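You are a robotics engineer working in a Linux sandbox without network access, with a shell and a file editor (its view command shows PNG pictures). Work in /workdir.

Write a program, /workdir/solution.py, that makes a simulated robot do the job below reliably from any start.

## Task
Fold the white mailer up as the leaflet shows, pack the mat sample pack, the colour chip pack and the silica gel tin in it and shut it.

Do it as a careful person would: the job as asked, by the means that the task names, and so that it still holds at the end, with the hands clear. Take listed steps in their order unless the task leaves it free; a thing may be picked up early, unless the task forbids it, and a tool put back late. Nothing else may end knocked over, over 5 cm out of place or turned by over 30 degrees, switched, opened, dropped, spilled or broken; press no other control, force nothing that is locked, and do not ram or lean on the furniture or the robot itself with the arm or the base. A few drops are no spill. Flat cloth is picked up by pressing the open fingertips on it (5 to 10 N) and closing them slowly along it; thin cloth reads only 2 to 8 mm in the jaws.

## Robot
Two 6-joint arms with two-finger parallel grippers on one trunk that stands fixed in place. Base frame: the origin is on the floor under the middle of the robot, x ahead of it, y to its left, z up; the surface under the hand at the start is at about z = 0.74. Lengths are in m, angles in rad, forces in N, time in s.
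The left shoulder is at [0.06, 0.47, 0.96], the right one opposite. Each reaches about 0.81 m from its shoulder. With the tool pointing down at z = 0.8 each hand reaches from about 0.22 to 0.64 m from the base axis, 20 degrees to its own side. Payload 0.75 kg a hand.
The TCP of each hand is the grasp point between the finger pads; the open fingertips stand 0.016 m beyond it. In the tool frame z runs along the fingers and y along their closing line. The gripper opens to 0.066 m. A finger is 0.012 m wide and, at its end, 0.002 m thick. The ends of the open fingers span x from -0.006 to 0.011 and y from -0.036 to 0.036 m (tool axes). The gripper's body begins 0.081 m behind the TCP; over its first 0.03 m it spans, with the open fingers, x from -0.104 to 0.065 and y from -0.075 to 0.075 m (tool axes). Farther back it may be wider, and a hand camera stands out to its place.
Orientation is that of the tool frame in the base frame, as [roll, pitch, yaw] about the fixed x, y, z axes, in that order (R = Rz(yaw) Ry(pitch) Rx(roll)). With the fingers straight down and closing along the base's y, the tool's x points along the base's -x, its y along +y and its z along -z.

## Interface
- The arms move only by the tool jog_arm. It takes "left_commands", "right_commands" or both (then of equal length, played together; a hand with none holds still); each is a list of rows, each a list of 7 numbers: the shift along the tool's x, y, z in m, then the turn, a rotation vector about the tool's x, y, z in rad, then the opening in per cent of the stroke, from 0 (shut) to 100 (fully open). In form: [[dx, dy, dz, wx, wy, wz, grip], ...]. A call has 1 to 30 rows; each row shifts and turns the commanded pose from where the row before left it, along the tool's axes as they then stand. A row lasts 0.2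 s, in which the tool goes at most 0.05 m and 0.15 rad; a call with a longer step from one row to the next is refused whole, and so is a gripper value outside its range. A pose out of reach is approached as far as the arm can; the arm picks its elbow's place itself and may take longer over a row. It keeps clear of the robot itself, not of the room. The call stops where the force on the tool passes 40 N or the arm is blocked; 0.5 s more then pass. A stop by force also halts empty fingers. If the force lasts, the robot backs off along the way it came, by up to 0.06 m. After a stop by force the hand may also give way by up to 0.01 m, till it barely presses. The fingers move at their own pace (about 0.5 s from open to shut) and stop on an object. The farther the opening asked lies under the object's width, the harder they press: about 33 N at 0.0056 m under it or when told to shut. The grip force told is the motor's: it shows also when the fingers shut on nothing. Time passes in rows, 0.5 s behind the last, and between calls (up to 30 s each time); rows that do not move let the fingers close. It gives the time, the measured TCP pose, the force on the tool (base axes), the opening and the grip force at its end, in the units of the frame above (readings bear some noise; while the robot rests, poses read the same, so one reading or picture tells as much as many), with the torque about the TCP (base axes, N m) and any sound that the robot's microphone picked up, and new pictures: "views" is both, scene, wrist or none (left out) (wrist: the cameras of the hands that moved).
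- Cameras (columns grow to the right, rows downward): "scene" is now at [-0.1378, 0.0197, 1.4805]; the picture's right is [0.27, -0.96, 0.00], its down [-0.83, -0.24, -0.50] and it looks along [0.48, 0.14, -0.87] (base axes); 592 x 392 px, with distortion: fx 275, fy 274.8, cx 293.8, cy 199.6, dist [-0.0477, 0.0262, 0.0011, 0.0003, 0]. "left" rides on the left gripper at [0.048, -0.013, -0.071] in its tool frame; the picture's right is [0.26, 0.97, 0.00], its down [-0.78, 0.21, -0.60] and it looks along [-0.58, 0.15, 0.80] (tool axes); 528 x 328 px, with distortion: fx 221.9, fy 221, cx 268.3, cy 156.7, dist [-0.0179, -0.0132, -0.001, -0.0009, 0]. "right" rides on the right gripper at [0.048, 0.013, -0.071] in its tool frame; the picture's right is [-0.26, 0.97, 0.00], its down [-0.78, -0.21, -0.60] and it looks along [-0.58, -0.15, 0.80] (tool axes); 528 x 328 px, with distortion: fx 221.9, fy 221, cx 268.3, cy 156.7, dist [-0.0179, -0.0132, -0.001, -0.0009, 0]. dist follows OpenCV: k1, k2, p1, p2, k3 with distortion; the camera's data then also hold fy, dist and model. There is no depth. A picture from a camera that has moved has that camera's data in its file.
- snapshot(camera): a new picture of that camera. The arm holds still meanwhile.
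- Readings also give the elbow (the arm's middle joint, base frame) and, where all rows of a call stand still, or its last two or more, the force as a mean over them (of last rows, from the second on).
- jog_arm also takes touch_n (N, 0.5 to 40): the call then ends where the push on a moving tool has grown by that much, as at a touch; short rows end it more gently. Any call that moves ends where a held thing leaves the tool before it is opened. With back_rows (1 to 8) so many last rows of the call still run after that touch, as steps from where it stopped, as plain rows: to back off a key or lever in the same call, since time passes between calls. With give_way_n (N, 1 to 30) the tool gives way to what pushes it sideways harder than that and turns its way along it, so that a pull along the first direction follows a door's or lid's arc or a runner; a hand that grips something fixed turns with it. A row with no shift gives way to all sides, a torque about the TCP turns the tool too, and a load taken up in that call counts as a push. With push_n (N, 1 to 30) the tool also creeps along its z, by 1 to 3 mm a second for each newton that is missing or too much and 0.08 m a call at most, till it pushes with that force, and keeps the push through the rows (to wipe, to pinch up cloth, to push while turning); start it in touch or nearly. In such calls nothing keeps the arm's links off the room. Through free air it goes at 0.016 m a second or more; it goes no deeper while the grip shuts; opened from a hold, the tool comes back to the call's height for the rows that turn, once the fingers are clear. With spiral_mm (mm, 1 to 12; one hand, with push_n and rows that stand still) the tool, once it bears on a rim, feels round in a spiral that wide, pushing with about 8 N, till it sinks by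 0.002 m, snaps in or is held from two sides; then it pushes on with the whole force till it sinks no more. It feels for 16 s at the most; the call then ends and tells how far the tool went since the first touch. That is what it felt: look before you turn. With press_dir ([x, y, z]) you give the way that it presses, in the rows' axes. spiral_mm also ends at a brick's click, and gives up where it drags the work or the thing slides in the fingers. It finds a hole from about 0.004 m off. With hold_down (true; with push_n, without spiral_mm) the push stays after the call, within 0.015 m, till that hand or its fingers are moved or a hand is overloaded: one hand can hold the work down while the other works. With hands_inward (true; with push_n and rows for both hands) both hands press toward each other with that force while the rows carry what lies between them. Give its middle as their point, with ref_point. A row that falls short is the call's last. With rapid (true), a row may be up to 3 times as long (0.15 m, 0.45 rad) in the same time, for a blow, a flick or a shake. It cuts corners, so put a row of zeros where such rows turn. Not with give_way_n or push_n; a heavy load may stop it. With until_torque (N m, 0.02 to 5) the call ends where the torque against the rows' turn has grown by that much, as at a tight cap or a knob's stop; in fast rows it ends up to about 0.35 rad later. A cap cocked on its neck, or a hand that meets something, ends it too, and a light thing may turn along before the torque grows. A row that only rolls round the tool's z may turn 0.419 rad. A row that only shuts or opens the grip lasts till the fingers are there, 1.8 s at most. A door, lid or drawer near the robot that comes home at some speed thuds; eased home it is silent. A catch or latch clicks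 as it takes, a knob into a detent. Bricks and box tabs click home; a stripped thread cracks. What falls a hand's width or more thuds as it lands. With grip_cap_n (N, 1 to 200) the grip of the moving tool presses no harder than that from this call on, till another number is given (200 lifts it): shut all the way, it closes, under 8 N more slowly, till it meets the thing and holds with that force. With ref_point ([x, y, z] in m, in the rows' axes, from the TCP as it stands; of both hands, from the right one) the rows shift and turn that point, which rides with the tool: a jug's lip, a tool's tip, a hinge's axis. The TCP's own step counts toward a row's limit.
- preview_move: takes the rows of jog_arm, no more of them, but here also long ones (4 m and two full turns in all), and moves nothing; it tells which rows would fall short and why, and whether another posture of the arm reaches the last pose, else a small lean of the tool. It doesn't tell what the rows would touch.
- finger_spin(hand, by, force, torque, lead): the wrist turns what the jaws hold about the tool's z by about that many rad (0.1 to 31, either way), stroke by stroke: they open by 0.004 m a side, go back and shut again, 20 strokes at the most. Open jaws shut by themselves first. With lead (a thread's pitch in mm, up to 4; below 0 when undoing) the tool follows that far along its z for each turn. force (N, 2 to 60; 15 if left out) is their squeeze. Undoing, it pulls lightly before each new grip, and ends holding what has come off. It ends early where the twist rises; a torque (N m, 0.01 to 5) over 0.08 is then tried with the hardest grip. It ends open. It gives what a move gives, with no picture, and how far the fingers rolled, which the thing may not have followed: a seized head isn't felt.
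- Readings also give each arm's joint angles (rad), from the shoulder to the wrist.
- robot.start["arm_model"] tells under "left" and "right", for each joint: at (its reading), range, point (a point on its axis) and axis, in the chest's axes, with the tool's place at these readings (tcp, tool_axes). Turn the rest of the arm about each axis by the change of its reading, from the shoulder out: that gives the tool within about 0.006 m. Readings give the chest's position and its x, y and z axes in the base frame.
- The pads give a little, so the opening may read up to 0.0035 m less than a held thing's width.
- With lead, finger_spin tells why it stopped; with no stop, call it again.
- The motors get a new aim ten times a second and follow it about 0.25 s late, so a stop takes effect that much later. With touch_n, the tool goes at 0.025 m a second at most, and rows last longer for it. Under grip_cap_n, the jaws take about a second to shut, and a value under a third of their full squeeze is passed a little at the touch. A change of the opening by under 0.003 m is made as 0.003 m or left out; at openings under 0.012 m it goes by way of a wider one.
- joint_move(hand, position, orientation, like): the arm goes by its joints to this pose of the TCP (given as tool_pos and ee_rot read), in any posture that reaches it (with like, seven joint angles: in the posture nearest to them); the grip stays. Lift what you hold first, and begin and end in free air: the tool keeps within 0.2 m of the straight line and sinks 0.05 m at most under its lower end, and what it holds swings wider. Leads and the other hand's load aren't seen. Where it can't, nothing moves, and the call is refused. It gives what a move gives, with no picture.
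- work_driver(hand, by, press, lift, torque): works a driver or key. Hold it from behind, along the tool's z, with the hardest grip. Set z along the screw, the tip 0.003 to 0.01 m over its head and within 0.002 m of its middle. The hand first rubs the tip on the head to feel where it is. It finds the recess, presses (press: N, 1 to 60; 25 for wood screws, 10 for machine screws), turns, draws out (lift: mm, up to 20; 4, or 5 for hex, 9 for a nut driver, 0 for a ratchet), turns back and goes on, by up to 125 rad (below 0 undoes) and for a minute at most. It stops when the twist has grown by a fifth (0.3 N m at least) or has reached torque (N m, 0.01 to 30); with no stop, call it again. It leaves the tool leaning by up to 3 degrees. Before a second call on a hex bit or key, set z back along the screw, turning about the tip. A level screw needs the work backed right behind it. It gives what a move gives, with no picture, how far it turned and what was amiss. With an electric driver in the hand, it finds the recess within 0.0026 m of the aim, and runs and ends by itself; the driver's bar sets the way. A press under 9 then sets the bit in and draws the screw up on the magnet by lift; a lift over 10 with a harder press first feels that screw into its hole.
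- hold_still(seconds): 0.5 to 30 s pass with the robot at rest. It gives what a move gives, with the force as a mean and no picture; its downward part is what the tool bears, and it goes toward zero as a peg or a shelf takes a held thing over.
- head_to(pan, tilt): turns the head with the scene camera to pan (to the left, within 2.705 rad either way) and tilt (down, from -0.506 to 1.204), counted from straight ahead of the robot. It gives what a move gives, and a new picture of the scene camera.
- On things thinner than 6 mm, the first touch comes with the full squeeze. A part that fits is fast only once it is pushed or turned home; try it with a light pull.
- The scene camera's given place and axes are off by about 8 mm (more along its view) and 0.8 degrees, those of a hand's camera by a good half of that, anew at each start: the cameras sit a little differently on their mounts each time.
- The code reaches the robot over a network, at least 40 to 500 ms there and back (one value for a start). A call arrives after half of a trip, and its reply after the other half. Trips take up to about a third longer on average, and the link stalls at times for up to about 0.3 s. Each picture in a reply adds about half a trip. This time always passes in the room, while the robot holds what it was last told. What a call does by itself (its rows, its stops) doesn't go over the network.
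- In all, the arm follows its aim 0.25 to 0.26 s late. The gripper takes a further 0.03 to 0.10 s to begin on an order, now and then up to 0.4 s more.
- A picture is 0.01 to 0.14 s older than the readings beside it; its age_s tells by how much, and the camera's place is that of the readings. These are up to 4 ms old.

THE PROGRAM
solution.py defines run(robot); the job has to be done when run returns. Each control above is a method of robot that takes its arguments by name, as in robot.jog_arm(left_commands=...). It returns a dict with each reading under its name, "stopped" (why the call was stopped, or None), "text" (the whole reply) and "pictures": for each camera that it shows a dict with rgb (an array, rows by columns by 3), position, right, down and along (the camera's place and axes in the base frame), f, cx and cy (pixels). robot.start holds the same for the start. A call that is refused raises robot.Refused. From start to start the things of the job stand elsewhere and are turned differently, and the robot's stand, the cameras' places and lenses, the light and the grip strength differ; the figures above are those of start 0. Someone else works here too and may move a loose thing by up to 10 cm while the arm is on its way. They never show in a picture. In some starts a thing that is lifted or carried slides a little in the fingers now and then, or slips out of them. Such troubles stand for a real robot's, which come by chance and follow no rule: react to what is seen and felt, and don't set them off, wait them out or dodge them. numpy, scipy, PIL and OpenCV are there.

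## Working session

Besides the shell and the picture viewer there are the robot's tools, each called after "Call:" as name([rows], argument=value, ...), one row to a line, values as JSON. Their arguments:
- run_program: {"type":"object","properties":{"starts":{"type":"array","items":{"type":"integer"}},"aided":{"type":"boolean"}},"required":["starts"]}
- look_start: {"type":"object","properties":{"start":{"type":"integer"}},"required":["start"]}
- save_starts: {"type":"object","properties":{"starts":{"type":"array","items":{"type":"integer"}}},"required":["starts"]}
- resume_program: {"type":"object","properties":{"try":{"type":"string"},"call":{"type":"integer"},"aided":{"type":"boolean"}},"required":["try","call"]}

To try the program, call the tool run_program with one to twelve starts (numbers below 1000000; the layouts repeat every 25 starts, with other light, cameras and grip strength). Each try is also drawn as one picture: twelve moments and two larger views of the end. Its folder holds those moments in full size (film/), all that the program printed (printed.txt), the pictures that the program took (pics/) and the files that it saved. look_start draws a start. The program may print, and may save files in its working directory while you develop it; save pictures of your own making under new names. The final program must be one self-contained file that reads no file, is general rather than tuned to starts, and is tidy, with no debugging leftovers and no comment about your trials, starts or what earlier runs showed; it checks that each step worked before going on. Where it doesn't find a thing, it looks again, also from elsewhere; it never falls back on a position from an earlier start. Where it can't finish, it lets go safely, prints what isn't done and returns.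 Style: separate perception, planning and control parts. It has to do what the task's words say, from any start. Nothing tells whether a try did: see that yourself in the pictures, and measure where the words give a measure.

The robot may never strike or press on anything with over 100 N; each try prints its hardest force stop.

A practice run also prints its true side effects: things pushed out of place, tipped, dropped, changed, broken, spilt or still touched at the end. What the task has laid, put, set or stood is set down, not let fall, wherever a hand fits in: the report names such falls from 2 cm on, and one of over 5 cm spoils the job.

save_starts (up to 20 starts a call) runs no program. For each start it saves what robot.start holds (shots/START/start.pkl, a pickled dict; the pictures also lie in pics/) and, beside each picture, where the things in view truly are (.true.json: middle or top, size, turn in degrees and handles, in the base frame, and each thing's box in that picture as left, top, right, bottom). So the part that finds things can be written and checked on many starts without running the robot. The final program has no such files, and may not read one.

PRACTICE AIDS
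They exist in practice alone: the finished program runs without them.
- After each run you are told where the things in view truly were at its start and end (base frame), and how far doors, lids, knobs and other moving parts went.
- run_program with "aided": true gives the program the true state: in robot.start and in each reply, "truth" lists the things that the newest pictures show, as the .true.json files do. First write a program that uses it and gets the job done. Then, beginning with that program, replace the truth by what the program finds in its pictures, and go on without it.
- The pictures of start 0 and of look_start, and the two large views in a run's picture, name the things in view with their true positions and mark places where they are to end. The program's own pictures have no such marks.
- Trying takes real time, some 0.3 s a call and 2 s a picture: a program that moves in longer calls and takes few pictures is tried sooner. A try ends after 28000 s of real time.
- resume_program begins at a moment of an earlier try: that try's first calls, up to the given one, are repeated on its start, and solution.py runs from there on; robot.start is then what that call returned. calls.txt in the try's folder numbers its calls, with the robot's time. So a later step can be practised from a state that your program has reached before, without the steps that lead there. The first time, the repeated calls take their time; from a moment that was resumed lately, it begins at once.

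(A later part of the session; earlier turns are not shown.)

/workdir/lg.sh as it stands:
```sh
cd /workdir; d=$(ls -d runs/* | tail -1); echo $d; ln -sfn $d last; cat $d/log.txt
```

Call:
resume_program(try="028_start7", call=73, aided=true)

```text
start 7: the program ran to its end; ended at 406 s after 127 calls; force stops 0; side effects: none; picture: runs/047_start7/film.png
truly, at the start (base frame, m): white mailer middle [0.354, 0.041, 0.741], turned -92.0 degrees; mat sample pack middle [0.621, -0.254, 0.748], turned 118.0 degrees; white mailer inside top [0.358, 0.041, 0.743], turned -92.0 degrees; colour chip pack middle [0.417, 0.331, 0.748], turned -97.0 degrees; silica gel tin middle [0.554, 0.305, 0.748], turned -56.0 degrees; white mailer left inner wall middle [0.36, 0.237, 0.741], turned to 0.0 degrees (shut 90.0, open 0.0); white mailer right front ear middle [0.269, -0.075, 0.741], turned to -0.0 degrees (shut 90.0, open 0.0); white mailer right outer wall middle [0.351, -0.088, 0.741], turned to -0.0 degrees (shut 90.0, open 0.0); white mailer left wall top middle [0.359, 0.204, 0.741], turned to 0.0 degrees (shut 90.0, open 0.0); white mailer right wall top middle [0.35, -0.122, 0.741], turned to 0.0 degrees (shut 90.0, open 0.0); white mailer right inner wall middle [0.349, -0.155, 0.741], turned to 0.0 degrees (shut 90.0, open 0.0); white mailer front wall middle [0.272, 0.043, 0.741], turned to -0.0 degrees (shut 90.0, open 0.0); white mailer left back ear middle [0.439, 0.156, 0.741], turned to 0.0 degrees (shut 90.0, open 0.0); white mailer left outer wall middle [0.358, 0.17, 0.741], turned to -0.0 degrees (shut 90.0, open 0.0); white mailer left lid wing middle [0.522, 0.145, 0.741], turned to 0.0 degrees (shut 90.0, open 0.0);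 white mailer right back ear middle [0.433, -0.079, 0.741], turned to 0.0 degrees (shut 90.0, open 0.0)
truly, at the end (base frame, m): white mailer middle [0.44, 0.005, 0.741], turned -81.0 degrees; mat sample pack middle [0.627, -0.222, 0.748], turned 118.0 degrees; white mailer inside top [0.444, 0.005, 0.743], turned -81.0 degrees; colour chip pack middle [0.417, 0.331, 0.748], turned -97.0 degrees; silica gel tin middle [0.554, 0.305, 0.748], turned -56.0 degrees; white mailer left outer wall middle [0.419, 0.132, 0.742], turned to 0.6 degrees (shut 90.0, open 0.0); white mailer left back ear middle [0.501, 0.134, 0.742], turned to 1.3 degrees (shut 90.0, open 0.0); white mailer left wall top middle [0.414, 0.165, 0.742], turned to 0.1 degrees (shut 90.0, open 0.0); white mailer left front ear middle [0.347, 0.109, 0.76], turned to 0.3 degrees (shut 90.0, open 0.0); white mailer front wall middle [0.365, -0.008, 0.76], turned to 38.4 degrees (shut 90.0, open 0.0); white mailer left inner wall middle [0.409, 0.197, 0.751], turned to 16.8 degrees (shut 90.0, open 0.0); white mailer back wall middle [0.522, 0.018, 0.741], turned to -0.0 degrees (shut 90.0, open 0.0); white mailer right front ear middle [0.385, -0.124, 0.76], turned to 0.0 degrees (shut 90.0, open 0.0); white mailer lid middle [0.602, 0.031, 0.742], turned to 0.0 degrees (shut 90.0, open 0.0); white mailer right outer wall middle [0.461, -0.123, 0.742], turned to 0.0 degrees (shut 90.0, open 0.0); white mailer right wall top middle [0.466, -0.156, 0.742], turned to 0.4 degrees (shut 90.0, open 0.0)
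truly, parts that move: white mailer left inner wall turns from 90 (shut) to 0 (open) degrees: 0 at the start, 0 to 36.1 on the way, 16.8 at the end; white mailer right front ear turns from 90 (shut) to 0 (open) degrees: -0 at the start, -0 to -0 on the way, 0 at the end; white mailer right outer wall turns from 90 (shut) to 0 (open) degrees: -0 at the start, -0.2 to 0.2 on the way, 0 at the end; white mailer left wall top turns from 90 (shut) to 0 (open) degrees: 0 at the start, -0.3 to 1.5 on the way, 0.1 at the end; white mailer right wall top turns from 90 (shut) to 0 (open) degrees: 0 at the start, 0 to 7.8 on the way, 0.4 at the end; white mailer right inner wall turns from 90 (shut) to 0 (open) degrees: 0 at the start, -0.1 to 35.9 on the way, 16.6 at the end; white mailer front wall turns from 90 (shut) to 0 (open) degrees: -0 at the start, -0 to 70.6 on the way, 38.4 at the end; white mailer left back ear turns from 90 (shut) to 0 (open) degrees: 0 at the start, 0 to 1.3 on the way, 1.3 at the end
```

```bash
cd /workdir && sh lg.sh
```

```text
runs/047_start7
   sight 79/150 d(-0.2,-1.0,-0.8)
  pinch inner- -2.4 59.2 l e[0.7 0.2 0. ] F[-4.5 -4.3 21.2] 57.5 0.1 l e[1.8 0.2 0.7] F[-3.  -2.4 20.3]
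inner- l e[-1.9  3.6  2. ] F[ 1.   1.6 -2.3] box [417.   2. 742.] -92 t0 inner-=1
   sight 87/150 d(0.4,-1.3,-0.0)
  pinch inner- -1.9 59.7 l e[ 1.1 -0.3  0.2] F[-3.5 -3.3 21.4] 58.3 3.9 l e[1.  0.1 0.7] F[-2.6  1.4 23.2]
inner- l e[-1.  -0.4 -1.4] F[ 1.8  1.4 -2.2] box [418.   2. 742.] -92 t0 inner-=17
   sight 77/143 d(-1.3,-1.6,0.1)
  pinch inner+ -3.4 64.0 r e[ 1.2  0.2 -0.2] F[ 6.7 -5.1 25.1] 61.2 4.8 r e[-0.9 -3.4 -3.8] F[ 2.7 -1.5 19.7]
inner+ r e[ 1.  -0.2 -2.2] F[ 0.6  0.3 -1.9] box [418.   3. 742.] -92 t0 inner+=17
   sight 149/236 d(-1.2,-3.7,0.3)
  pinch front -0.9 63.5 r e[ 0.3 -0.3 -0. ] F[ 5.9 -5.7 21.5] 61.5 4.7 r e[-2.5  1.1  2.1] F[-1.2 -2.5 21.9]
front r e[1.1 1.6 0.5] F[ 0.5 -0.1 -1.9] box [418.   2. 742.] -91 t0 front=15 inner+=17
== mark pinched 154
rocked l e[ 0.  0. -0.] F[-0.5 -1.3  3.5] box [417.   2. 751.] -91 t10 front=10 inner-=17
under r e[18.7 16.7  6. ] F[ 7.1 -4.9 18.4] box [417.   2. 751.] -91 t10 front=10
propped r e[17.3 16.7  6.2] F[ 4.9 -3.1 16.5] box [419.   2. 746.] -90 t5 front=12 wing+=2
holding r e[14.2 15.4  6.4] F[ 3.7 -0.2 15.8] box [417.   6. 741.] -90 t0 back=4 front=12 lid=2 wing+=7
held back r e[  1.2  -7.8 -14.9] F[-0.8  1.5 -2.2] box [417.   6. 741.] -90 t0 front=12 inner+=17
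back r e[  4.3  -3.1 -17.8] F[-1.4  2.  -2.5] box [417.   6. 741.] -90 t0 front=12 inner-=17 wing+=26
   sight 72/154 d(1.3,-5.3,-0.3) front:17/12
== mark prop 183
held front r e[-13.3 -16.3   8.3] F[ 11.6 -15.1  16.8] box [451.  16. 741.] -80 t0 backE-=1 front=70 inner-=17 wing-=1
front r e[-1.   0.   1.1] F[-2.4  1.  -2.5] box [441.   4. 741.] -81 t0 backE-=1 front=38 inner-=17 wing-=1
e 1205, in run
    try: exp(J)
         ~~~^^^
  File "solution.py", line 1257, in exp
    pinches(J); prop(J); walls(J); ears(J,-1); ears(J,1)
                         ~~~~~^^^
  File "solution.py", line 1243, in walls
    S=front_stroke(J.box); J.reach(S); J.overbend(S,20,[(0,-5,60)]); see(J,'right','front'); J.release('left'); true_box(J); chk(J); J.sight('right'); B=true_box(J); mark(J,'front')
                                                                                                                             ~~~^^^
  File "solution.py", line 1224, in chk
    t=[t for t in J.hands.robot.last['truth'] if t['name']=='white mailer'][0]; assert np.hypot(t['centre'][0]-J.box.x,t['centre'][1]-J.box.y)<0.02,'moved'
                                                                                       ^^^^^^^^^^^^^^^^^^^^^^^^^^^^^^^^^^^^^^^^^^^^^^^^^^^^^^^^^^^^
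AssertionError: moved

calls 200 time 140
```

```bash
cd /workdir; ls; ls -d */ | tail -20; wc -l src/*.py dev.py exp.py
```

```text
dev.py
dry.py
exp.py
exp2.py
exp_main.py
hand.py
last
lg.sh
lib.py
mk.sh
mont.py
old
pics
runs
search.py
shots
solution.py
src
start0
stiff2.pkl
t.py
v
last/
old/
pics/
runs/
shots/
src/
start0/
v/
  236 src/a_geometry.py
  306 src/b_perception.py
  205 src/c_control.py
  233 src/d_planning.py
  174 src/e_job.py
   66 dev.py
   38 exp.py
 1258 total
```

```bash
cd /workdir; cat src/a_geometry.py
```

```text
"""Fold a roll-end mailer from its flat blank, pack three things in it and shut it.

Parts: geometry (arms and mailer), perception, control, planning and the job itself.
Lengths are in metres and angles in radians, except in the mailer's own frame, where
places are given in millimetres and folds in degrees.
"""
import cv2
import numpy as np
from scipy.ndimage import gaussian_filter, map_coordinates
from scipy.optimize import least_squares
from scipy.spatial.transform import Rotation

# ======================================================================================
# Geometry
# ======================================================================================

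MM = 0.001
TABLE = 0.74
UP = np.array([0.0, 0.0, 1.0])
SIDE = {'left': 1.0, 'right': -1.0}
OTHER = {'left': 'right', 'right': 'left'}


class Trouble(Exception):
    """A step cannot be done as planned."""


def rot_x(angle):
    c, s = np.cos(angle), np.sin(angle)
    return np.array([[1, 0, 0], [0, c, -s], [0, s, c]])


def rot_y(angle):
    c, s = np.cos(angle), np.sin(angle)
    return np.array([[c, 0, s], [0, 1, 0], [-s, 0, c]])


def rot_z(angle):
    c, s = np.cos(angle), np.sin(angle)
    return np.array([[c, -s, 0], [s, c, 0], [0, 0, 1]])


def turn(vector):
    """The rotation matrix of a rotation vector."""
    return cv2.Rodrigues(np.array(vector, float))[0]


def turn_of(matrix):
    return Rotation.from_matrix(matrix).as_rotvec()


def unit(vectors):
    vectors = np.asarray(vectors, float)
    return vectors / np.maximum(np.linalg.norm(vectors, axis=-1, keepdims=True), 1e-12)


def wrap(angle):
    return (angle + np.pi) % (2 * np.pi) - np.pi


def spaced(start, end, step):
    """Even values from start (left out) to end, at most one step apart."""
    return np.linspace(start, end, max(1, int(np.ceil(abs(end - start) / step))) + 1)[1:]


# ------------------------------------------------------------------------------ the arms

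Q_MIN = np.array([-3.0, -1.78, 0.1, -2.95, -1.75, -2.95])
Q_MAX = np.array([3.0, 1.18, 3.05, 2.95, 2.12, 2.95])
UPPER_ARM, FOREARM, HAND = np.array([0.05955, 0.0, 0.3]), 0.3, 0.1998
FLANGE = np.array([[0, 0, 1.0], [0, 1.0, 0], [-1.0, 0, 0]])
TIP = np.array([3.7, 0.0, 15.5]) * MM        # middle between the fingers' ends, from the TCP
STROKE = 66 * MM


def shoulder(hand):
    return np.array([0.06, 0.47 * SIDE[hand], 0.96])


def linkage(hand, q):
    """TCP, tool axes, and each joint's axis with a point on it."""
    mirror, base = -SIDE[hand], shoulder(hand)
    waist = rot_z(mirror * q[0])
    upper = waist @ rot_y(q[1])
    elbow = base + upper @ UPPER_ARM
    fore = upper @ rot_y(q[2] - np.pi / 2)
    wrist = elbow + fore[:, 0] * FOREARM
    rolled = fore @ rot_x(mirror * q[3])
    bent = rolled @ rot_y(q[4])
    axes = np.array([mirror * UP, waist[:, 1], waist[:, 1], mirror * fore[:, 0], rolled[:, 1],
                     mirror * bent[:, 0]])
    return (wrist + bent[:, 0] * HAND, bent @ rot_x(mirror * q[5]) @ FLANGE, axes,
            np.array([base, base, elbow, wrist, wrist, wrist]))


def forward(hand, q):
    return linkage(hand, q)[:2]


def inverse(hand, tcp, axes, bend=1):
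    """Joint angles for a tool pose, or None beyond the reach; bend is the sign of the wrist's bend."""
    mirror = -SIDE[hand]
    wrist = tcp - axes[:, 2] * HAND - shoulder(hand)
    out, far, upper = np.hypot(*wrist[:2]), np.linalg.norm(wrist), np.linalg.norm(UPPER_ARM)
    cosine = (upper ** 2 + far ** 2 - FOREARM ** 2) / (2 * upper * far)
    if abs(cosine) >= 1:
        return None
    rise = np.arctan2(wrist[2], out) + np.arccos(cosine)
    q1 = mirror * np.arctan2(wrist[1], wrist[0])
    q2 = np.arctan2(UPPER_ARM[2], UPPER_ARM[0]) - rise
    q3 = np.pi / 2 - q2 - np.arctan2(wrist[2] - upper * np.sin(rise), out - upper * np.cos(rise))
    rest = (rot_z(mirror * q1) @ rot_y(q2 + q3 - np.pi / 2)).T @ axes @ FLANGE.T
    return np.array([q1, q2, q3, mirror * np.arctan2(bend * rest[1, 0], -bend * rest[2, 0]),
                     bend * np.arccos(np.clip(rest[0, 0], -1, 1)),
                     mirror * np.arctan2(bend * rest[0, 1], bend * rest[0, 2])])


def posture(hand, tip, axes, bend=1):
    """Joint angles for a pose of the fingertips, within range and with the wrist not straight, or None."""
    q = inverse(hand, tip - axes @ TIP, axes, bend)
    return q if q is not None and np.all(q > Q_MIN) and np.all(q < Q_MAX) and abs(q[4]) > 0.13 else None


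def pointing(azimuth, elevation, roll=0.0):
    """Tool axes, from degrees. Without roll the fingers close level and the camera hangs below."""
    azimuth, elevation, roll = np.radians([azimuth, elevation, roll])
    return rot_z(azimuth) @ rot_y(elevation) @ rot_x(roll) @ FLANGE


def bearing(hand, point):
    """Azimuth in degrees from a hand's shoulder to a point."""
    way = np.asarray(point)[:2] - shoulder(hand)[:2]
    return np.degrees(np.arctan2(way[1], way[0]))


def finger_corners(opening, side, length=35.0):
    """Corners of one finger in the tool frame: four at its end, then four farther back."""
    part = length / 35.0
    rings = ((0.0, (-1.1, 8.6), (0.0, 0.94)),
             (length, (-1.1 - 12.0 * part, 8.6 + 7.3 * part), (3.0 * part, 0.94 + 14.6 * part)))
    return np.array([[x * MM, side * (opening / 2 + y * MM), TIP[2] - back * MM]
                     for back, xs, ys in rings for x in xs for y in ys])


# ---------------------------------------------------------------------------- the mailer
# Its frame: X along the base's long side, Y toward the lid, Z up from the table.

CARD = 3.0


class Panel:
    """A rigid piece of the blank: its outline when flat, and the crease that it hangs on."""

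    def __init__(self, parent, crease, outward, outline):
        self.parent = parent
        self.outward = np.array([*outward, 0.0])
        self.pivot = self.outward * crease + UP * CARD / 2
        self.axis = np.cross(self.outward, UP)
        outline = np.array(outline, float)
        area = np.sum(outline[:, 0] * np.roll(outline[:, 1], -1) - outline[:, 1] * np.roll(outline[:, 0], -1))
        self.outline = outline if area > 0 else outline[::-1]


def cut_blank():
    """The panels by name, parents first. A name ends in + or - for the side of X."""
    def both_sides(half):
        return half + [(-x, y) for x, y in reversed(half)]

    def band(x0, x1, y0, y1):
        return [(x0, -y0), (x1, -y1), (x1, y1), (x0, y0)]

    panels = {
        'base': Panel(None, 0, (0, 1), both_sides([(98, -52.5), (98, 52.5)])),
        'front': Panel('base', 52.5, (0, -1), both_sides([(94.5, -52.5), (94.5, -112.7)])),
        'back': Panel('base', 52.5, (0, 1), both_sides([(94.5, 52.5), (94.5, 113.5)])),
        'lid': Panel('back', 113.5, (0, 1), both_sides([(87.3, 113.5), (87.3, 214.8)])),
        'tuck': Panel('lid', 214.8, (0, 1), both_sides([(82.4, 214.8), (82.4, 246), (79.5, 257),
                                                        (71.4, 265), (60.4, 268)])),
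    }
    ear = [(94.7, 54.5), (140, 55.5), (142.7, 58), (142.7, 95.7), (117.5, 110), (94.7, 111.3)]
    wing = [(87.3, 115.5), (100, 118.5), (112, 127.5), (125, 141), (138.5, 158.5), (138, 189.5), (87.3, 207.3)]
    for mark, s in (('+', 1), ('-', -1)):
        for name, parent, crease, outline in (
                ('front ear', 'front', 94.7, [(x, -y) for x, y in ear]),
                ('back ear', 'back', 94.7, ear),
                ('wing', 'lid', 87.3, wing),
                ('outer', 'base', 98.2, band(98.2, 159.4, 53.8, 53.8)),
                ('top', 'outer' + mark, 159.4, band(159.4, 166.2, 49.7, 49.5)),
                ('inner', 'top' + mark, 166.2, band(166.2, 224.7, 49.5, 47))):
            panels[name + mark] = Panel(parent, crease, (s, 0), [(s * x, y) for x, y in outline])
    return panels


PANELS = cut_blank()


class Mailer:
    """Where the mailer stands and how far each crease is folded."""

    def __init__(self, x, y, yaw, folds=None):
        self.x, self.y, self.yaw = x, y, yaw
        self.folds = {name: 0.0 for name in PANELS if name != 'base'} | (folds or {})
        self.origin, self.axes = np.array([x, y, TABLE]), rot_z(yaw)
        self._frames = {'base': (self.origin, self.axes)}

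    def folded(self, folds):
        return Mailer(self.x, self.y, self.yaw, self.folds | folds)

    def placed(self, x, y, yaw):
        return Mailer(x, y, yaw, self.folds)

    def frame(self, name):
        """Origin and axes of the flat blank's frame as this panel carries it."""
        if name not in self._frames:
            panel = PANELS[name]
            origin, axes = self.frame(panel.parent)
            swing = turn(panel.axis * np.radians(self.folds[name]))
            self._frames[name] = origin + axes @ (panel.pivot - swing @ panel.pivot) * MM, axes @ swing
        return self._frames[name]

    def at(self, places, name='base'):
        """Robot coordinates of places given on a panel of the flat blank."""
        origin, axes = self.frame(name)
        return origin + np.asarray(places, float) @ axes.T * MM

    def local(self, points, name='base'):
        origin, axes = self.frame(name)
        return (np.asarray(points) - origin) @ axes / MM

    def face(self, name, height=CARD):
        outline = PANELS[name].outline
        return self.at(np.c_[outline, np.full(len(outline), height)], name)

    def tool(self, azimuth, elevation, roll=0.0):
        """Tool axes with the azimuth counted from the mailer's X."""
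        return self.axes @ pointing(azimuth, elevation, roll)
```

```bash
cd /workdir; cat src/c_control.py src/d_planning.py
```

```text
# ======================================================================================
# Control
# ======================================================================================

GIVE = np.array([11, 2.6, 2.5, 12, 4, 30]) * 1e-3         # rad by which a joint yields to 1 N m
STICK = np.array([2.2, 3.2, 2.2, 2.4, 2.8, 2.2]) * 1e-3   # rad by which friction holds it back
GRIND = np.array([0, 1.25, 1.1, 0, 0, 0]) * 1e-3          # and how that grows per N m of load


def weight_torques(hand, q):
    _, tool, axes, points = linkage(hand, q)
    base, elbow, wrist = points[0], points[2], points[3]
    masses = np.array([0.79, 0.32, 0.41, 0.115, 0.65])
    centres = np.array([base + 0.72 * (elbow - base), elbow + 0.35 * (wrist - elbow),
                        elbow + 0.85 * (wrist - elbow), wrist + 0.047 * tool[:, 2],
                        wrist + 0.1 * tool[:, 2] - 0.015 * tool[:, 0]])
    moments = np.cross(centres[None] - points[:, None], -9.81 * UP) * masses[None, :, None]
    return np.sum(np.einsum('jmk,jk->jm', moments, axes) * np.triu(np.ones((6, 5)), -1), 1)


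class Goal:
    """Where the fingertips are to be, how far apart (None: as they are), and how they push."""

    def __init__(self, tip, axes, opening=None, push=(0.0, 0.0, 0.0)):
        self.tip, self.axes = np.array(tip, float), axes
        self.opening, self.push = opening, np.array(push, float)

    def but(self, shift=(0.0, 0.0, 0.0), **changes):
        values = dict(tip=self.tip + shift, axes=self.axes, opening=self.opening, push=self.push)
        return Goal(**(values | changes))


class Arm:
    """One arm's state, and the commands that make up for its sag, friction and offsets."""

    def __init__(self, hand, calibration):
        self.hand, self.calibration = hand, calibration
        self.goal = self.command = self.aim = None
        self.drag, self.effort, self.trim, self.bend = np.zeros(6), np.zeros(6), np.zeros(6), 1

    def read(self, reply):
        self.tcp = np.array(reply[self.hand + '_tool_pos'], float)
        self.tool = Rotation.from_euler('xyz', reply[self.hand + '_ee_rot']).as_matrix()
        self.opening, self.force = reply[self.hand + '_opening'], np.array(reply[self.hand + '_contact_force'])
        self.torque = np.array(reply[self.hand + '_torque'])
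        coarse = np.delete(reply[self.hand + '_joint angles'], 2)
        fine = inverse(self.hand, self.tcp, self.tool, np.copysign(1, coarse[4]))
        self.q = fine if fine is not None and np.abs(fine - coarse).max() < 0.012 else coarse

    @property
    def joints(self):
        return self.q + self.calibration.offsets[self.hand]

    @property
    def pose(self):
        """The fingertips' measured place and the tool's axes."""
        tcp, axes = forward(self.hand, self.joints)
        return tcp + axes @ TIP, axes

    def start_over(self):
        """After a stop the commanded pose is the measured one."""
        self.command, self.aim = (self.tcp, self.tool), self.joints
        self.goal = Goal(*self.pose, self.goal.opening)

    def seat(self, picture):
        """The camera's given pose in the tool frame."""
        place, axes = given_pose(picture)
        return self.tool.T @ (place - self.tcp), self.tool.T @ axes

    def solve(self, goal):
        q = posture(self.hand, goal.tip, goal.axes, self.bend)
        if q is None:
            raise Trouble(f'the {self.hand} hand does not reach {np.round(goal.tip, 3)}')
        return q

    def order(self, q, push):
        """The joint command that brings the arm from its last aim to rest at q, pushing so."""
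        tcp, tool, axes, points = linkage(self.hand, q)
        effort = np.cross(axes, tcp + tool @ TIP - points) @ push
        load = weight_torques(self.hand, q) - effort
        self.drag = np.clip(self.drag + (q - self.aim + GIVE * (effort - self.effort)) / 0.002, -1, 1)
        self.aim, self.effort = q, effort
        return (q - self.calibration.offsets[self.hand] + self.trim - GIVE * load
                + self.drag * (STICK + GRIND * np.abs(load)))

    def row_to(self, goal):
        """The jog row to a near goal. What exceeds a row's limits is left to the next one."""
        place, axes = forward(self.hand, self.order(self.solve(goal), goal.push))
        shift, twist = self.command[1].T @ (place - self.command[0]), turn_of(self.command[1].T @ axes)
        share = min(1.0, 0.049 / (np.linalg.norm(shift) + 1e-9), 0.148 / (np.linalg.norm(twist) + 1e-9))
        shift, twist = shift * share, twist * share
        self.command = self.command[0] + self.command[1] @ shift, self.command[1] @ turn(twist)
        self.goal = goal
        return [*map(float, shift), *map(float, twist), float(np.clip(100 * goal.opening / STROKE, 0, 100))]


def between(start, end, share):
    return Goal(start.tip + share * (end.tip - start.tip),
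                start.axes @ turn(share * turn_of(start.axes.T @ end.axes)),
                end.opening, start.push + share * (end.push - start.push))


def choose_bend(hand, goals):
    """The wrist's bend with which a path can be followed, and the room that it leaves to the limits."""
    steps = goals[:1] + [between(a, b, share) for a, b in zip(goals, goals[1:]) for share in spaced(
        0, 1, 1 / max(1, np.linalg.norm(b.tip - a.tip) / 0.02, np.linalg.norm(turn_of(a.axes.T @ b.axes)) / 0.08))]
    best = (1, -1.0)
    for bend in (1, -1):
        qs = [posture(hand, step.tip, step.axes, bend) for step in steps]
        if all(q is not None for q in qs) and np.abs(np.diff(qs, axis=0)).max(initial=0) < 0.9:
            qs = np.array(qs)
            room = min(np.min(qs - Q_MIN), np.min(Q_MAX - qs), np.abs(qs[:, 4]).min()) + 0.001 * bend
            best = max(best, (bend, room), key=lambda option: option[1])
    return best


class Hands:
    """Moves the two arms in true coordinates and takes the pictures."""

    def __init__(self, robot):
        self.robot, self.calibration = robot, Calibration()
        self.arms = {hand: Arm(hand, self.calibration) for hand in SIDE}
        self.heard = ''
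        self.take(robot.start)

    def take(self, reply):
        if 'left_tool_pos' in reply:
            for arm in self.arms.values():
                arm.read(reply)
        self.heard += reply.get('text', '')
        return reply

    def call(self, control, **arguments):
        try:
            return self.take(getattr(self.robot, control)(**arguments))
        except self.robot.Refused as refusal:
            raise Trouble(f'{control} was refused: {refusal}') from None

    def jump(self, hand, goal, *onward):
        """Go through free air by the joints, into a posture that suits the goals after it.

        This also makes the commanded pose known.
        """
        arm = self.arms[hand]
        arm.aim, arm.trim, arm.bend = arm.joints, np.zeros(6), choose_bend(hand, [goal, *onward])[0]
        q = arm.order(arm.solve(goal), goal.push)
        place, axes = forward(hand, q)
        self.call('joint_move', hand=hand, position=place.tolist(), like=np.insert(q, 2, 0.0).tolist(),
                  orientation=Rotation.from_matrix(axes).as_euler('xyz').tolist())
        arm.command, arm.goal = (place, axes), goal.but(opening=arm.goal.opening if arm.goal else STROKE)

    def move(self, paths, pace=0.025, **options):
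        """Follow lists of goals on straight lines, both hands in step; pace is in metres a row."""
        last = {hand: self.arms[hand].goal for hand in paths}
        steps = {hand: [] for hand in paths}
        for index in range(max(map(len, paths.values()))):
            ends = {hand: path[min(index, len(path) - 1)] for hand, path in paths.items()}
            ends = {hand: end.but(opening=last[hand].opening) if end.opening is None else end
                    for hand, end in ends.items()}
            length = max(max(np.linalg.norm(end.tip - last[hand].tip) / pace,
                             np.linalg.norm(turn_of(last[hand].axes.T @ end.axes)) / min(0.11, 8 * pace),
                             np.linalg.norm(end.push - last[hand].push) / 4) for hand, end in ends.items())
            for hand, end in ends.items():
                steps[hand] += [between(last[hand], end, share) for share in spaced(0, 1, 1 / max(length, 1))]
            last = ends
        for hand, goals in steps.items():
            postures = [self.arms[hand].aim] + [self.arms[hand].solve(goal) for goal in goals]
            if np.abs(np.diff(postures, axis=0)).max() > 0.9:
                raise Trouble(f'the {hand} wrist would have to turn over')
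        rows = {hand: [self.arms[hand].row_to(goal) for goal in goals] for hand, goals in steps.items()}
        for first in range(0, len(next(iter(rows.values()))), 30):
            reply = self.call('jog_arm', **{hand + '_commands': rows[hand][first:first + 30] for hand in rows},
                              **options)
            if reply['stopped'] or 'approached as far' in reply['text']:
                for hand in SIDE:
                    if hand in rows or hand + ' hand' in (reply['stopped'] or ''):
                        self.arms[hand].start_over()
                raise Trouble(f'a move ended early: {reply["stopped"] or "out of reach"}')

    def go(self, hand, *goals, **options):
        self.move({hand: list(goals)}, **options)

    def settle(self, hand, within=1.0 * MM):
        """In free air, trim the joints' commands until the fingertips rest at their goal."""
        arm = self.arms[hand]
        for _ in range(3):
            if np.linalg.norm(arm.pose[0] - arm.goal.tip) < within:
                break
            arm.trim = arm.trim + 0.8 * np.clip(arm.aim - arm.joints, -0.015, 0.015)
            self.go(hand, arm.goal)

    def wait(self, seconds):
        self.call('hold_still', seconds=seconds)

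    def picture(self, camera):
        return self.call('snapshot', camera=camera)['pictures'][camera]

    def look(self, hand):
        arm, picture = self.arms[hand], self.picture(hand)
        return self.calibration.view(hand, picture, arm.q, arm.seat(picture))

    def look_from_head(self, pan, tilt):
        return View(self.call('head_to', pan=pan, tilt=tilt)['pictures']['scene'])


# ======================================================================================
# Planning
# ======================================================================================

def parked(hand):
    return Goal([0.27, 0.42 * SIDE[hand], 0.98], pointing(-25 * SIDE[hand], 85))


def viewpoint(hand, target, swing, elevation, roll, distance):
    """A goal from which the hand's camera looks at a target, or as near to it as is in reach."""
    side = SIDE[hand]
    axes = pointing(bearing(hand, target) + swing * side, elevation, roll * side)
    eye = target - distance * axes @ [-0.577, 0.153 * side, 0.802]
    tip = eye + axes @ (TIP - [0.048, -0.013 * side, -0.071])
    tip[2] = max(tip[2], TABLE + 0.09)
    for _ in range(20):
        q = posture(hand, tip, axes)
        if q is not None and q[2] > 0.45 and q[4] > 0.25:
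            return Goal(tip, axes)
        tip[:2] += 0.015 * unit(shoulder(hand)[:2] - tip[:2])
    return None


def finger_ends(axes, opening, sides=(1, -1)):
    """Corners of the fingers' ends, from the point between them."""
    return np.array([[x * MM, side * (opening / 2 + y * MM), 0.0]
                     for side in sides for x in (-5.5, 5.5) for y in (0, 2.6)]) @ axes.T


def finger_toward(axes, direction):
    """The side of the finger that lies farther in a direction."""
    return np.sign(axes[:, 1] @ direction)


def touching(point, normal, axes, opening=0.0, sides=(1, -1)):
    """A goal with the ends of these fingers on the surface through a point."""
    ends = finger_ends(axes, opening, sides)
    middle = ends.mean(0)
    return Goal(point - middle - normal * np.min((ends - middle) @ normal), axes, opening)


def pressing(point, axes):
    """Goals that set the shut fingertips on a level surface."""
    return [touching(point + UP * height * MM, UP, axes) for height in (30, 5, -1.5)]


# ------------------------------------------------------------------------- working a crease

MARK, HAND_AT = {1: '+', -1: '-'}, {1: 'right', -1: 'left'}
CREASE_STRENGTH = 1.15          # N m for each metre of crease while it gives
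CREASE_LENGTH = {'front': 189, 'back': 189, 'lid': 175, 'tuck': 165, 'front ear': 57, 'back ear': 57,
                 'wing': 92, 'outer': 107, 'top': 99, 'inner': 99}


def crease_torque(name):
    return CREASE_STRENGTH * CREASE_LENGTH[name.rstrip('+-')] * MM


def resting(fold):
    """The fold to which a crease springs back after it was held there."""
    return 0.595 * fold


def outer_normal(shape, name):
    return -shape.frame(name)[1][:, 2]


def push_on(shape, name, point, crease):
    """The force square on a panel's outer face that makes a crease give."""
    inward = -outer_normal(shape, name)
    panel = PANELS[crease]
    lever = np.cross(point - shape.at(panel.pivot, crease), inward) @ shape.frame(crease)[1] @ panel.axis
    return inward * crease_torque(crease) / max(lever, 0.025)


def on_face(shape, name, place, axes, opening=0.0, sides=(1, -1)):
    """A goal with fingertips behind a place on a panel's outer face, and the fingers just touching the panel."""
    normal = outer_normal(shape, name)
    goal = touching(shape.at([*place, 0], name), normal, axes, opening, sides)
    rim = (shape.at(np.c_[RIMS[name][0], np.zeros(len(RIMS[name][0]))], name) - goal.tip) @ axes / MM
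    gap, half = 0.0, opening / 2 / MM
    for side in sides:
        faces = np.array([[0, 0, 1], [0, 0, -1], [-1, 0, 0.34], [1, 0, 0.21], [0, side, 0.41], [0, -side, -0.085]])
        depths = [0, 97, 5.5, 5.5, half + 2.6, -half] - rim @ faces.T
        rates = faces @ (normal @ axes) + 1e-9
        leaving = np.min(np.where(rates < 0, -depths / rates, np.inf), 1)
        entering = np.max(np.where(rates > 0, -depths / rates, -np.inf), 1)
        gap = np.max(leaving[entering < leaving], initial=gap)
    return goal.but(normal * gap * MM)


def pinching(foot, outward, upright, tilt, span):
    """A goal with one fingertip at foot and the other that far outward, raised by tilt degrees."""
    axes = turn(np.cross(outward, UP) * np.radians(tilt)) @ upright
    return Goal(foot + axes[:, 1] * finger_toward(axes, outward) * span / 2, axes, span)


def blend(*keys, step=7.0):
    """Rows of numbers that lead through the key rows, their first number in small steps."""
    keys = np.array(keys, float)
    return np.vstack([keys[:1]] + [a + share * (b - a) for a, b in zip(keys, keys[1:])
                                   for share in spaced(0, 1, step / max(abs(b[0] - a[0]), 1e-6))[:, None]])


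def sided(box, s, azimuth, elevation, roll, lean=0.0):
    """Tool axes for work on the + side, or their mirror image for the - side, leaning away from the lid."""
    return turn(box.axes[:, 0] * np.radians(lean)) @ box.tool(90 + s * (azimuth - 90), elevation, s * roll)


class Stroke:
    """A fingertip's way while it bends a crease: goals with the folds that they are to bring about."""

    def __init__(self, hand, crease, away):
        self.hand, self.crease, self.away = hand, crease, away
        self.folds, self.goals = [], []

    def add(self, shape, name, goal, crease=None, squeeze=0.0):
        """Append a goal; its push grows over the first degrees to what makes the crease give."""
        self.folds.append(shape.folds[self.crease])
        share = min(1.0, (self.folds[-1] - self.folds[0]) / 25)
        along = shape.frame(name)[1] @ PANELS[name].outward
        self.goals.append(goal.but(push=0.85 * share * push_on(shape, name, goal.tip, crease or self.crease)
                                   - squeeze * along))

    def way_in(self):
        first = self.goals[0].but(push=np.zeros(3))
        return [first.but(self.away + UP * 0.07), first.but(self.away + UP * 0.015), first.but(self.away), first]

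    def way_back(self):
        """Back along the way until the flap has sprung back."""
        rest = resting(self.folds[-1])
        return [goal.but(push=goal.push * np.clip((fold - rest) / (self.folds[-1] - rest), 0, 1))
                for fold, goal in zip(self.folds[::-1], self.goals[::-1]) if fold > rest - 22][1::2]


def stretch(keys, start, end, step=7.0):
    """Rows for folds from start to end, the other numbers read off between the key rows."""
    keys, folds = np.array(keys, float), np.r_[start, spaced(start, end, step)]
    return np.column_stack([folds] + [np.interp(folds, keys[:, 0], column) for column in keys.T[1:]])


def flap_stroke(box, s, crease, name, keys, start, end, away, squeeze=0.0):
    """Bend a crease by the outer face of a panel, with the finger that lies on that side.

    Each key row gives a fold, the place on the panel, the tool's azimuth, elevation and roll, and the opening.
    """
    stroke = Stroke(HAND_AT[s], crease, box.axes @ np.multiply(away, [s, 1, 1]) * MM)
    for fold, x, y, azimuth, elevation, roll, opening in stretch(keys, start, end):
        shape, axes = box.folded({crease: fold}), sided(box, s, azimuth, elevation, roll)
        side = finger_toward(axes, outer_normal(shape, name))
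        goal = on_face(shape, name, (s * x, y), axes, opening * MM, [side] if opening else (1, -1))
        stroke.add(shape, name, goal, crease, squeeze * np.clip((55 - fold) / 20, 0, 1))
    return stroke


def front_stroke(box):
    keys = ((10, 40, -108, 90, 66, -90, 66), (30, 40, -102, 90, 66, -90, 66), (60, 40, -100, 90, 66, -90, 30),
            (95, 40, -100, 90, 66, -90, 0))
    return flap_stroke(box, 1, 'front', 'front', keys, box.folds['front'], 149, (0, -9, 0), 5.0)


def back_stroke(box, start, end):
    """Raise the back wall by the lid's wing, far from its crease."""
    keys = ((12, 122, 174, 175, 30, 60, 66), (30, 115, 180, 175, 27, 50, 66), (55, 100, 192, 178, 20, 25, 50),
            (90, 92, 195, 185, 16, 0, 50), (149, 92, 195, 195, 18, -35, 44))
    return flap_stroke(box, 1, 'back', 'wing+', keys, start, end, (45, 0, 0))


def ear_stroke(box, wall, s):
    name = wall + ' ear' + MARK[s]
    keys = {'front': ((0, 130, -76, 168, 46, 0, 0), (140, 130, -76, 166, 45, 0, 0)),
            'back': ((0, 132, 74, 182, 41, -125, 0), (60, 130, 76, 168, 45, -100, 0), (140, 130, 76, 166, 39, -100, 0))}
    return flap_stroke(box, s, name, name, keys[wall], box.folds[name] - 10, 142, (30, 5 * np.sign(keys[wall][0][2]), 0))


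def side_stroke(box, s):
    """Roll a side wall up and over with the outer finger, then draw it down and in with the inner one."""
    outer, top, inner = (name + MARK[s] for name in ('outer', 'top', 'inner'))
    stroke, bent = Stroke(HAND_AT[s], outer, box.axes @ [0.009 * s, 0, 0]), box.folds[inner]
    for _, *folds, depth, elevation, roll, lean, opening in blend(
            (0, 0, 0, bent, 0.4 * bent, 67, -70, 2, 60), (35, 25, 2, bent + 10, 14, 66, -72, 6, 60),
            (100, 90, 5, 32, 20, 65, -78, 10, 50), (130, 90, 34, 34, 18, 62, -82, 10, 34),
            (144, 90, 41, 35, 18, 63, -84, 10, 0), (165, 90, 43, 36, 18, 88, -90, 12, 0)):
        shape, axes = box.folded(dict(zip((outer, top, inner), folds))), sided(box, s, 180, elevation, roll, lean)
        goal = on_face(shape, inner, ((224.7 - depth) * s, 0), axes, opening * MM,
                       [finger_toward(axes, s * box.axes[:, 0])])
        stroke.add(shape, inner, goal, outer if folds[0] < 90 else top, 3.5 * np.clip(2 - folds[0] / 15, 0, 1))
    axes = sided(box, s, 180, 90, -90, 12)
    for _, *folds, backing in blend((0, 90, 44, 36, 62), (21, 90, 48, 37, 111), (49, 90, 80, 41, 104),
                                    (63, 90, 90, 50, 102), (91, 90, 90, 82, 101)):
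        shape, place = box.folded(dict(zip((outer, top, inner), folds))), (207 * s, 0)
        opening = np.clip(backing - s * box.local(shape.at([*place, 0], inner))[0], 1, 64) * MM
        stroke.add(shape, inner, on_face(shape, inner, place, axes, opening, [finger_toward(axes, -s * box.axes[:, 0])]),
                   inner)
    return stroke


# ------------------------------------------------------------------ sliding the flat blank

BENCH = (0.415, 0.0, -np.pi / 2)          # where the mailer is worked on: lid away from the robot
BALANCE = np.array([0.0, 70.0, 0.0])     # the blank is turned about this place


def slid(blank, target, share):
    """The blank that share of the way to a target pose."""
    yaw = blank.yaw + share * wrap(target.yaw - blank.yaw)
    middle = (1 - share) * blank.at(BALANCE) + share * target.at(BALANCE)
    return blank.placed(*(middle - rot_z(yaw) @ BALANCE * MM)[:2], yaw)


def plan_slide(blank, target):
    """A place on the blank for each hand's fingertips, and the blank's poses as far as they take it."""
    tools = {hand: pointing(-85 * SIDE[hand], 66) for hand in SIDE}
    poses = [slid(blank, target, share) for share in np.linspace(0, 1, 13)]
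    best = (0, 0.0, None)
    for middle in (10, 45):
        for angle in np.radians(np.arange(0, 360, 10)):
            arm = 98 * np.array([np.cos(angle), np.sin(angle), 0])
            places = {hand: [0, middle, CARD] + SIDE[hand] * arm for hand in SIDE}
            count, squareness = 0, np.inf
            for pose in poses:
                tips = {hand: pose.at(places[hand]) for hand in SIDE}
                apart = tips['left'][1] - tips['right'][1]
                if apart < 0.15 or any(tip[0] < 0.275 or posture(hand, tip, tools[hand]) is None
                                       for hand, tip in tips.items()):
                    break
                count, squareness = count + 1, min(squareness, apart)
            best = max(best, (count, squareness - middle * 1e-4, places), key=lambda option: option[:2])
    if best[0] < 2:
        raise Trouble('the blank lies out of reach')
    return best[2], tools, poses[:best[0]]
```

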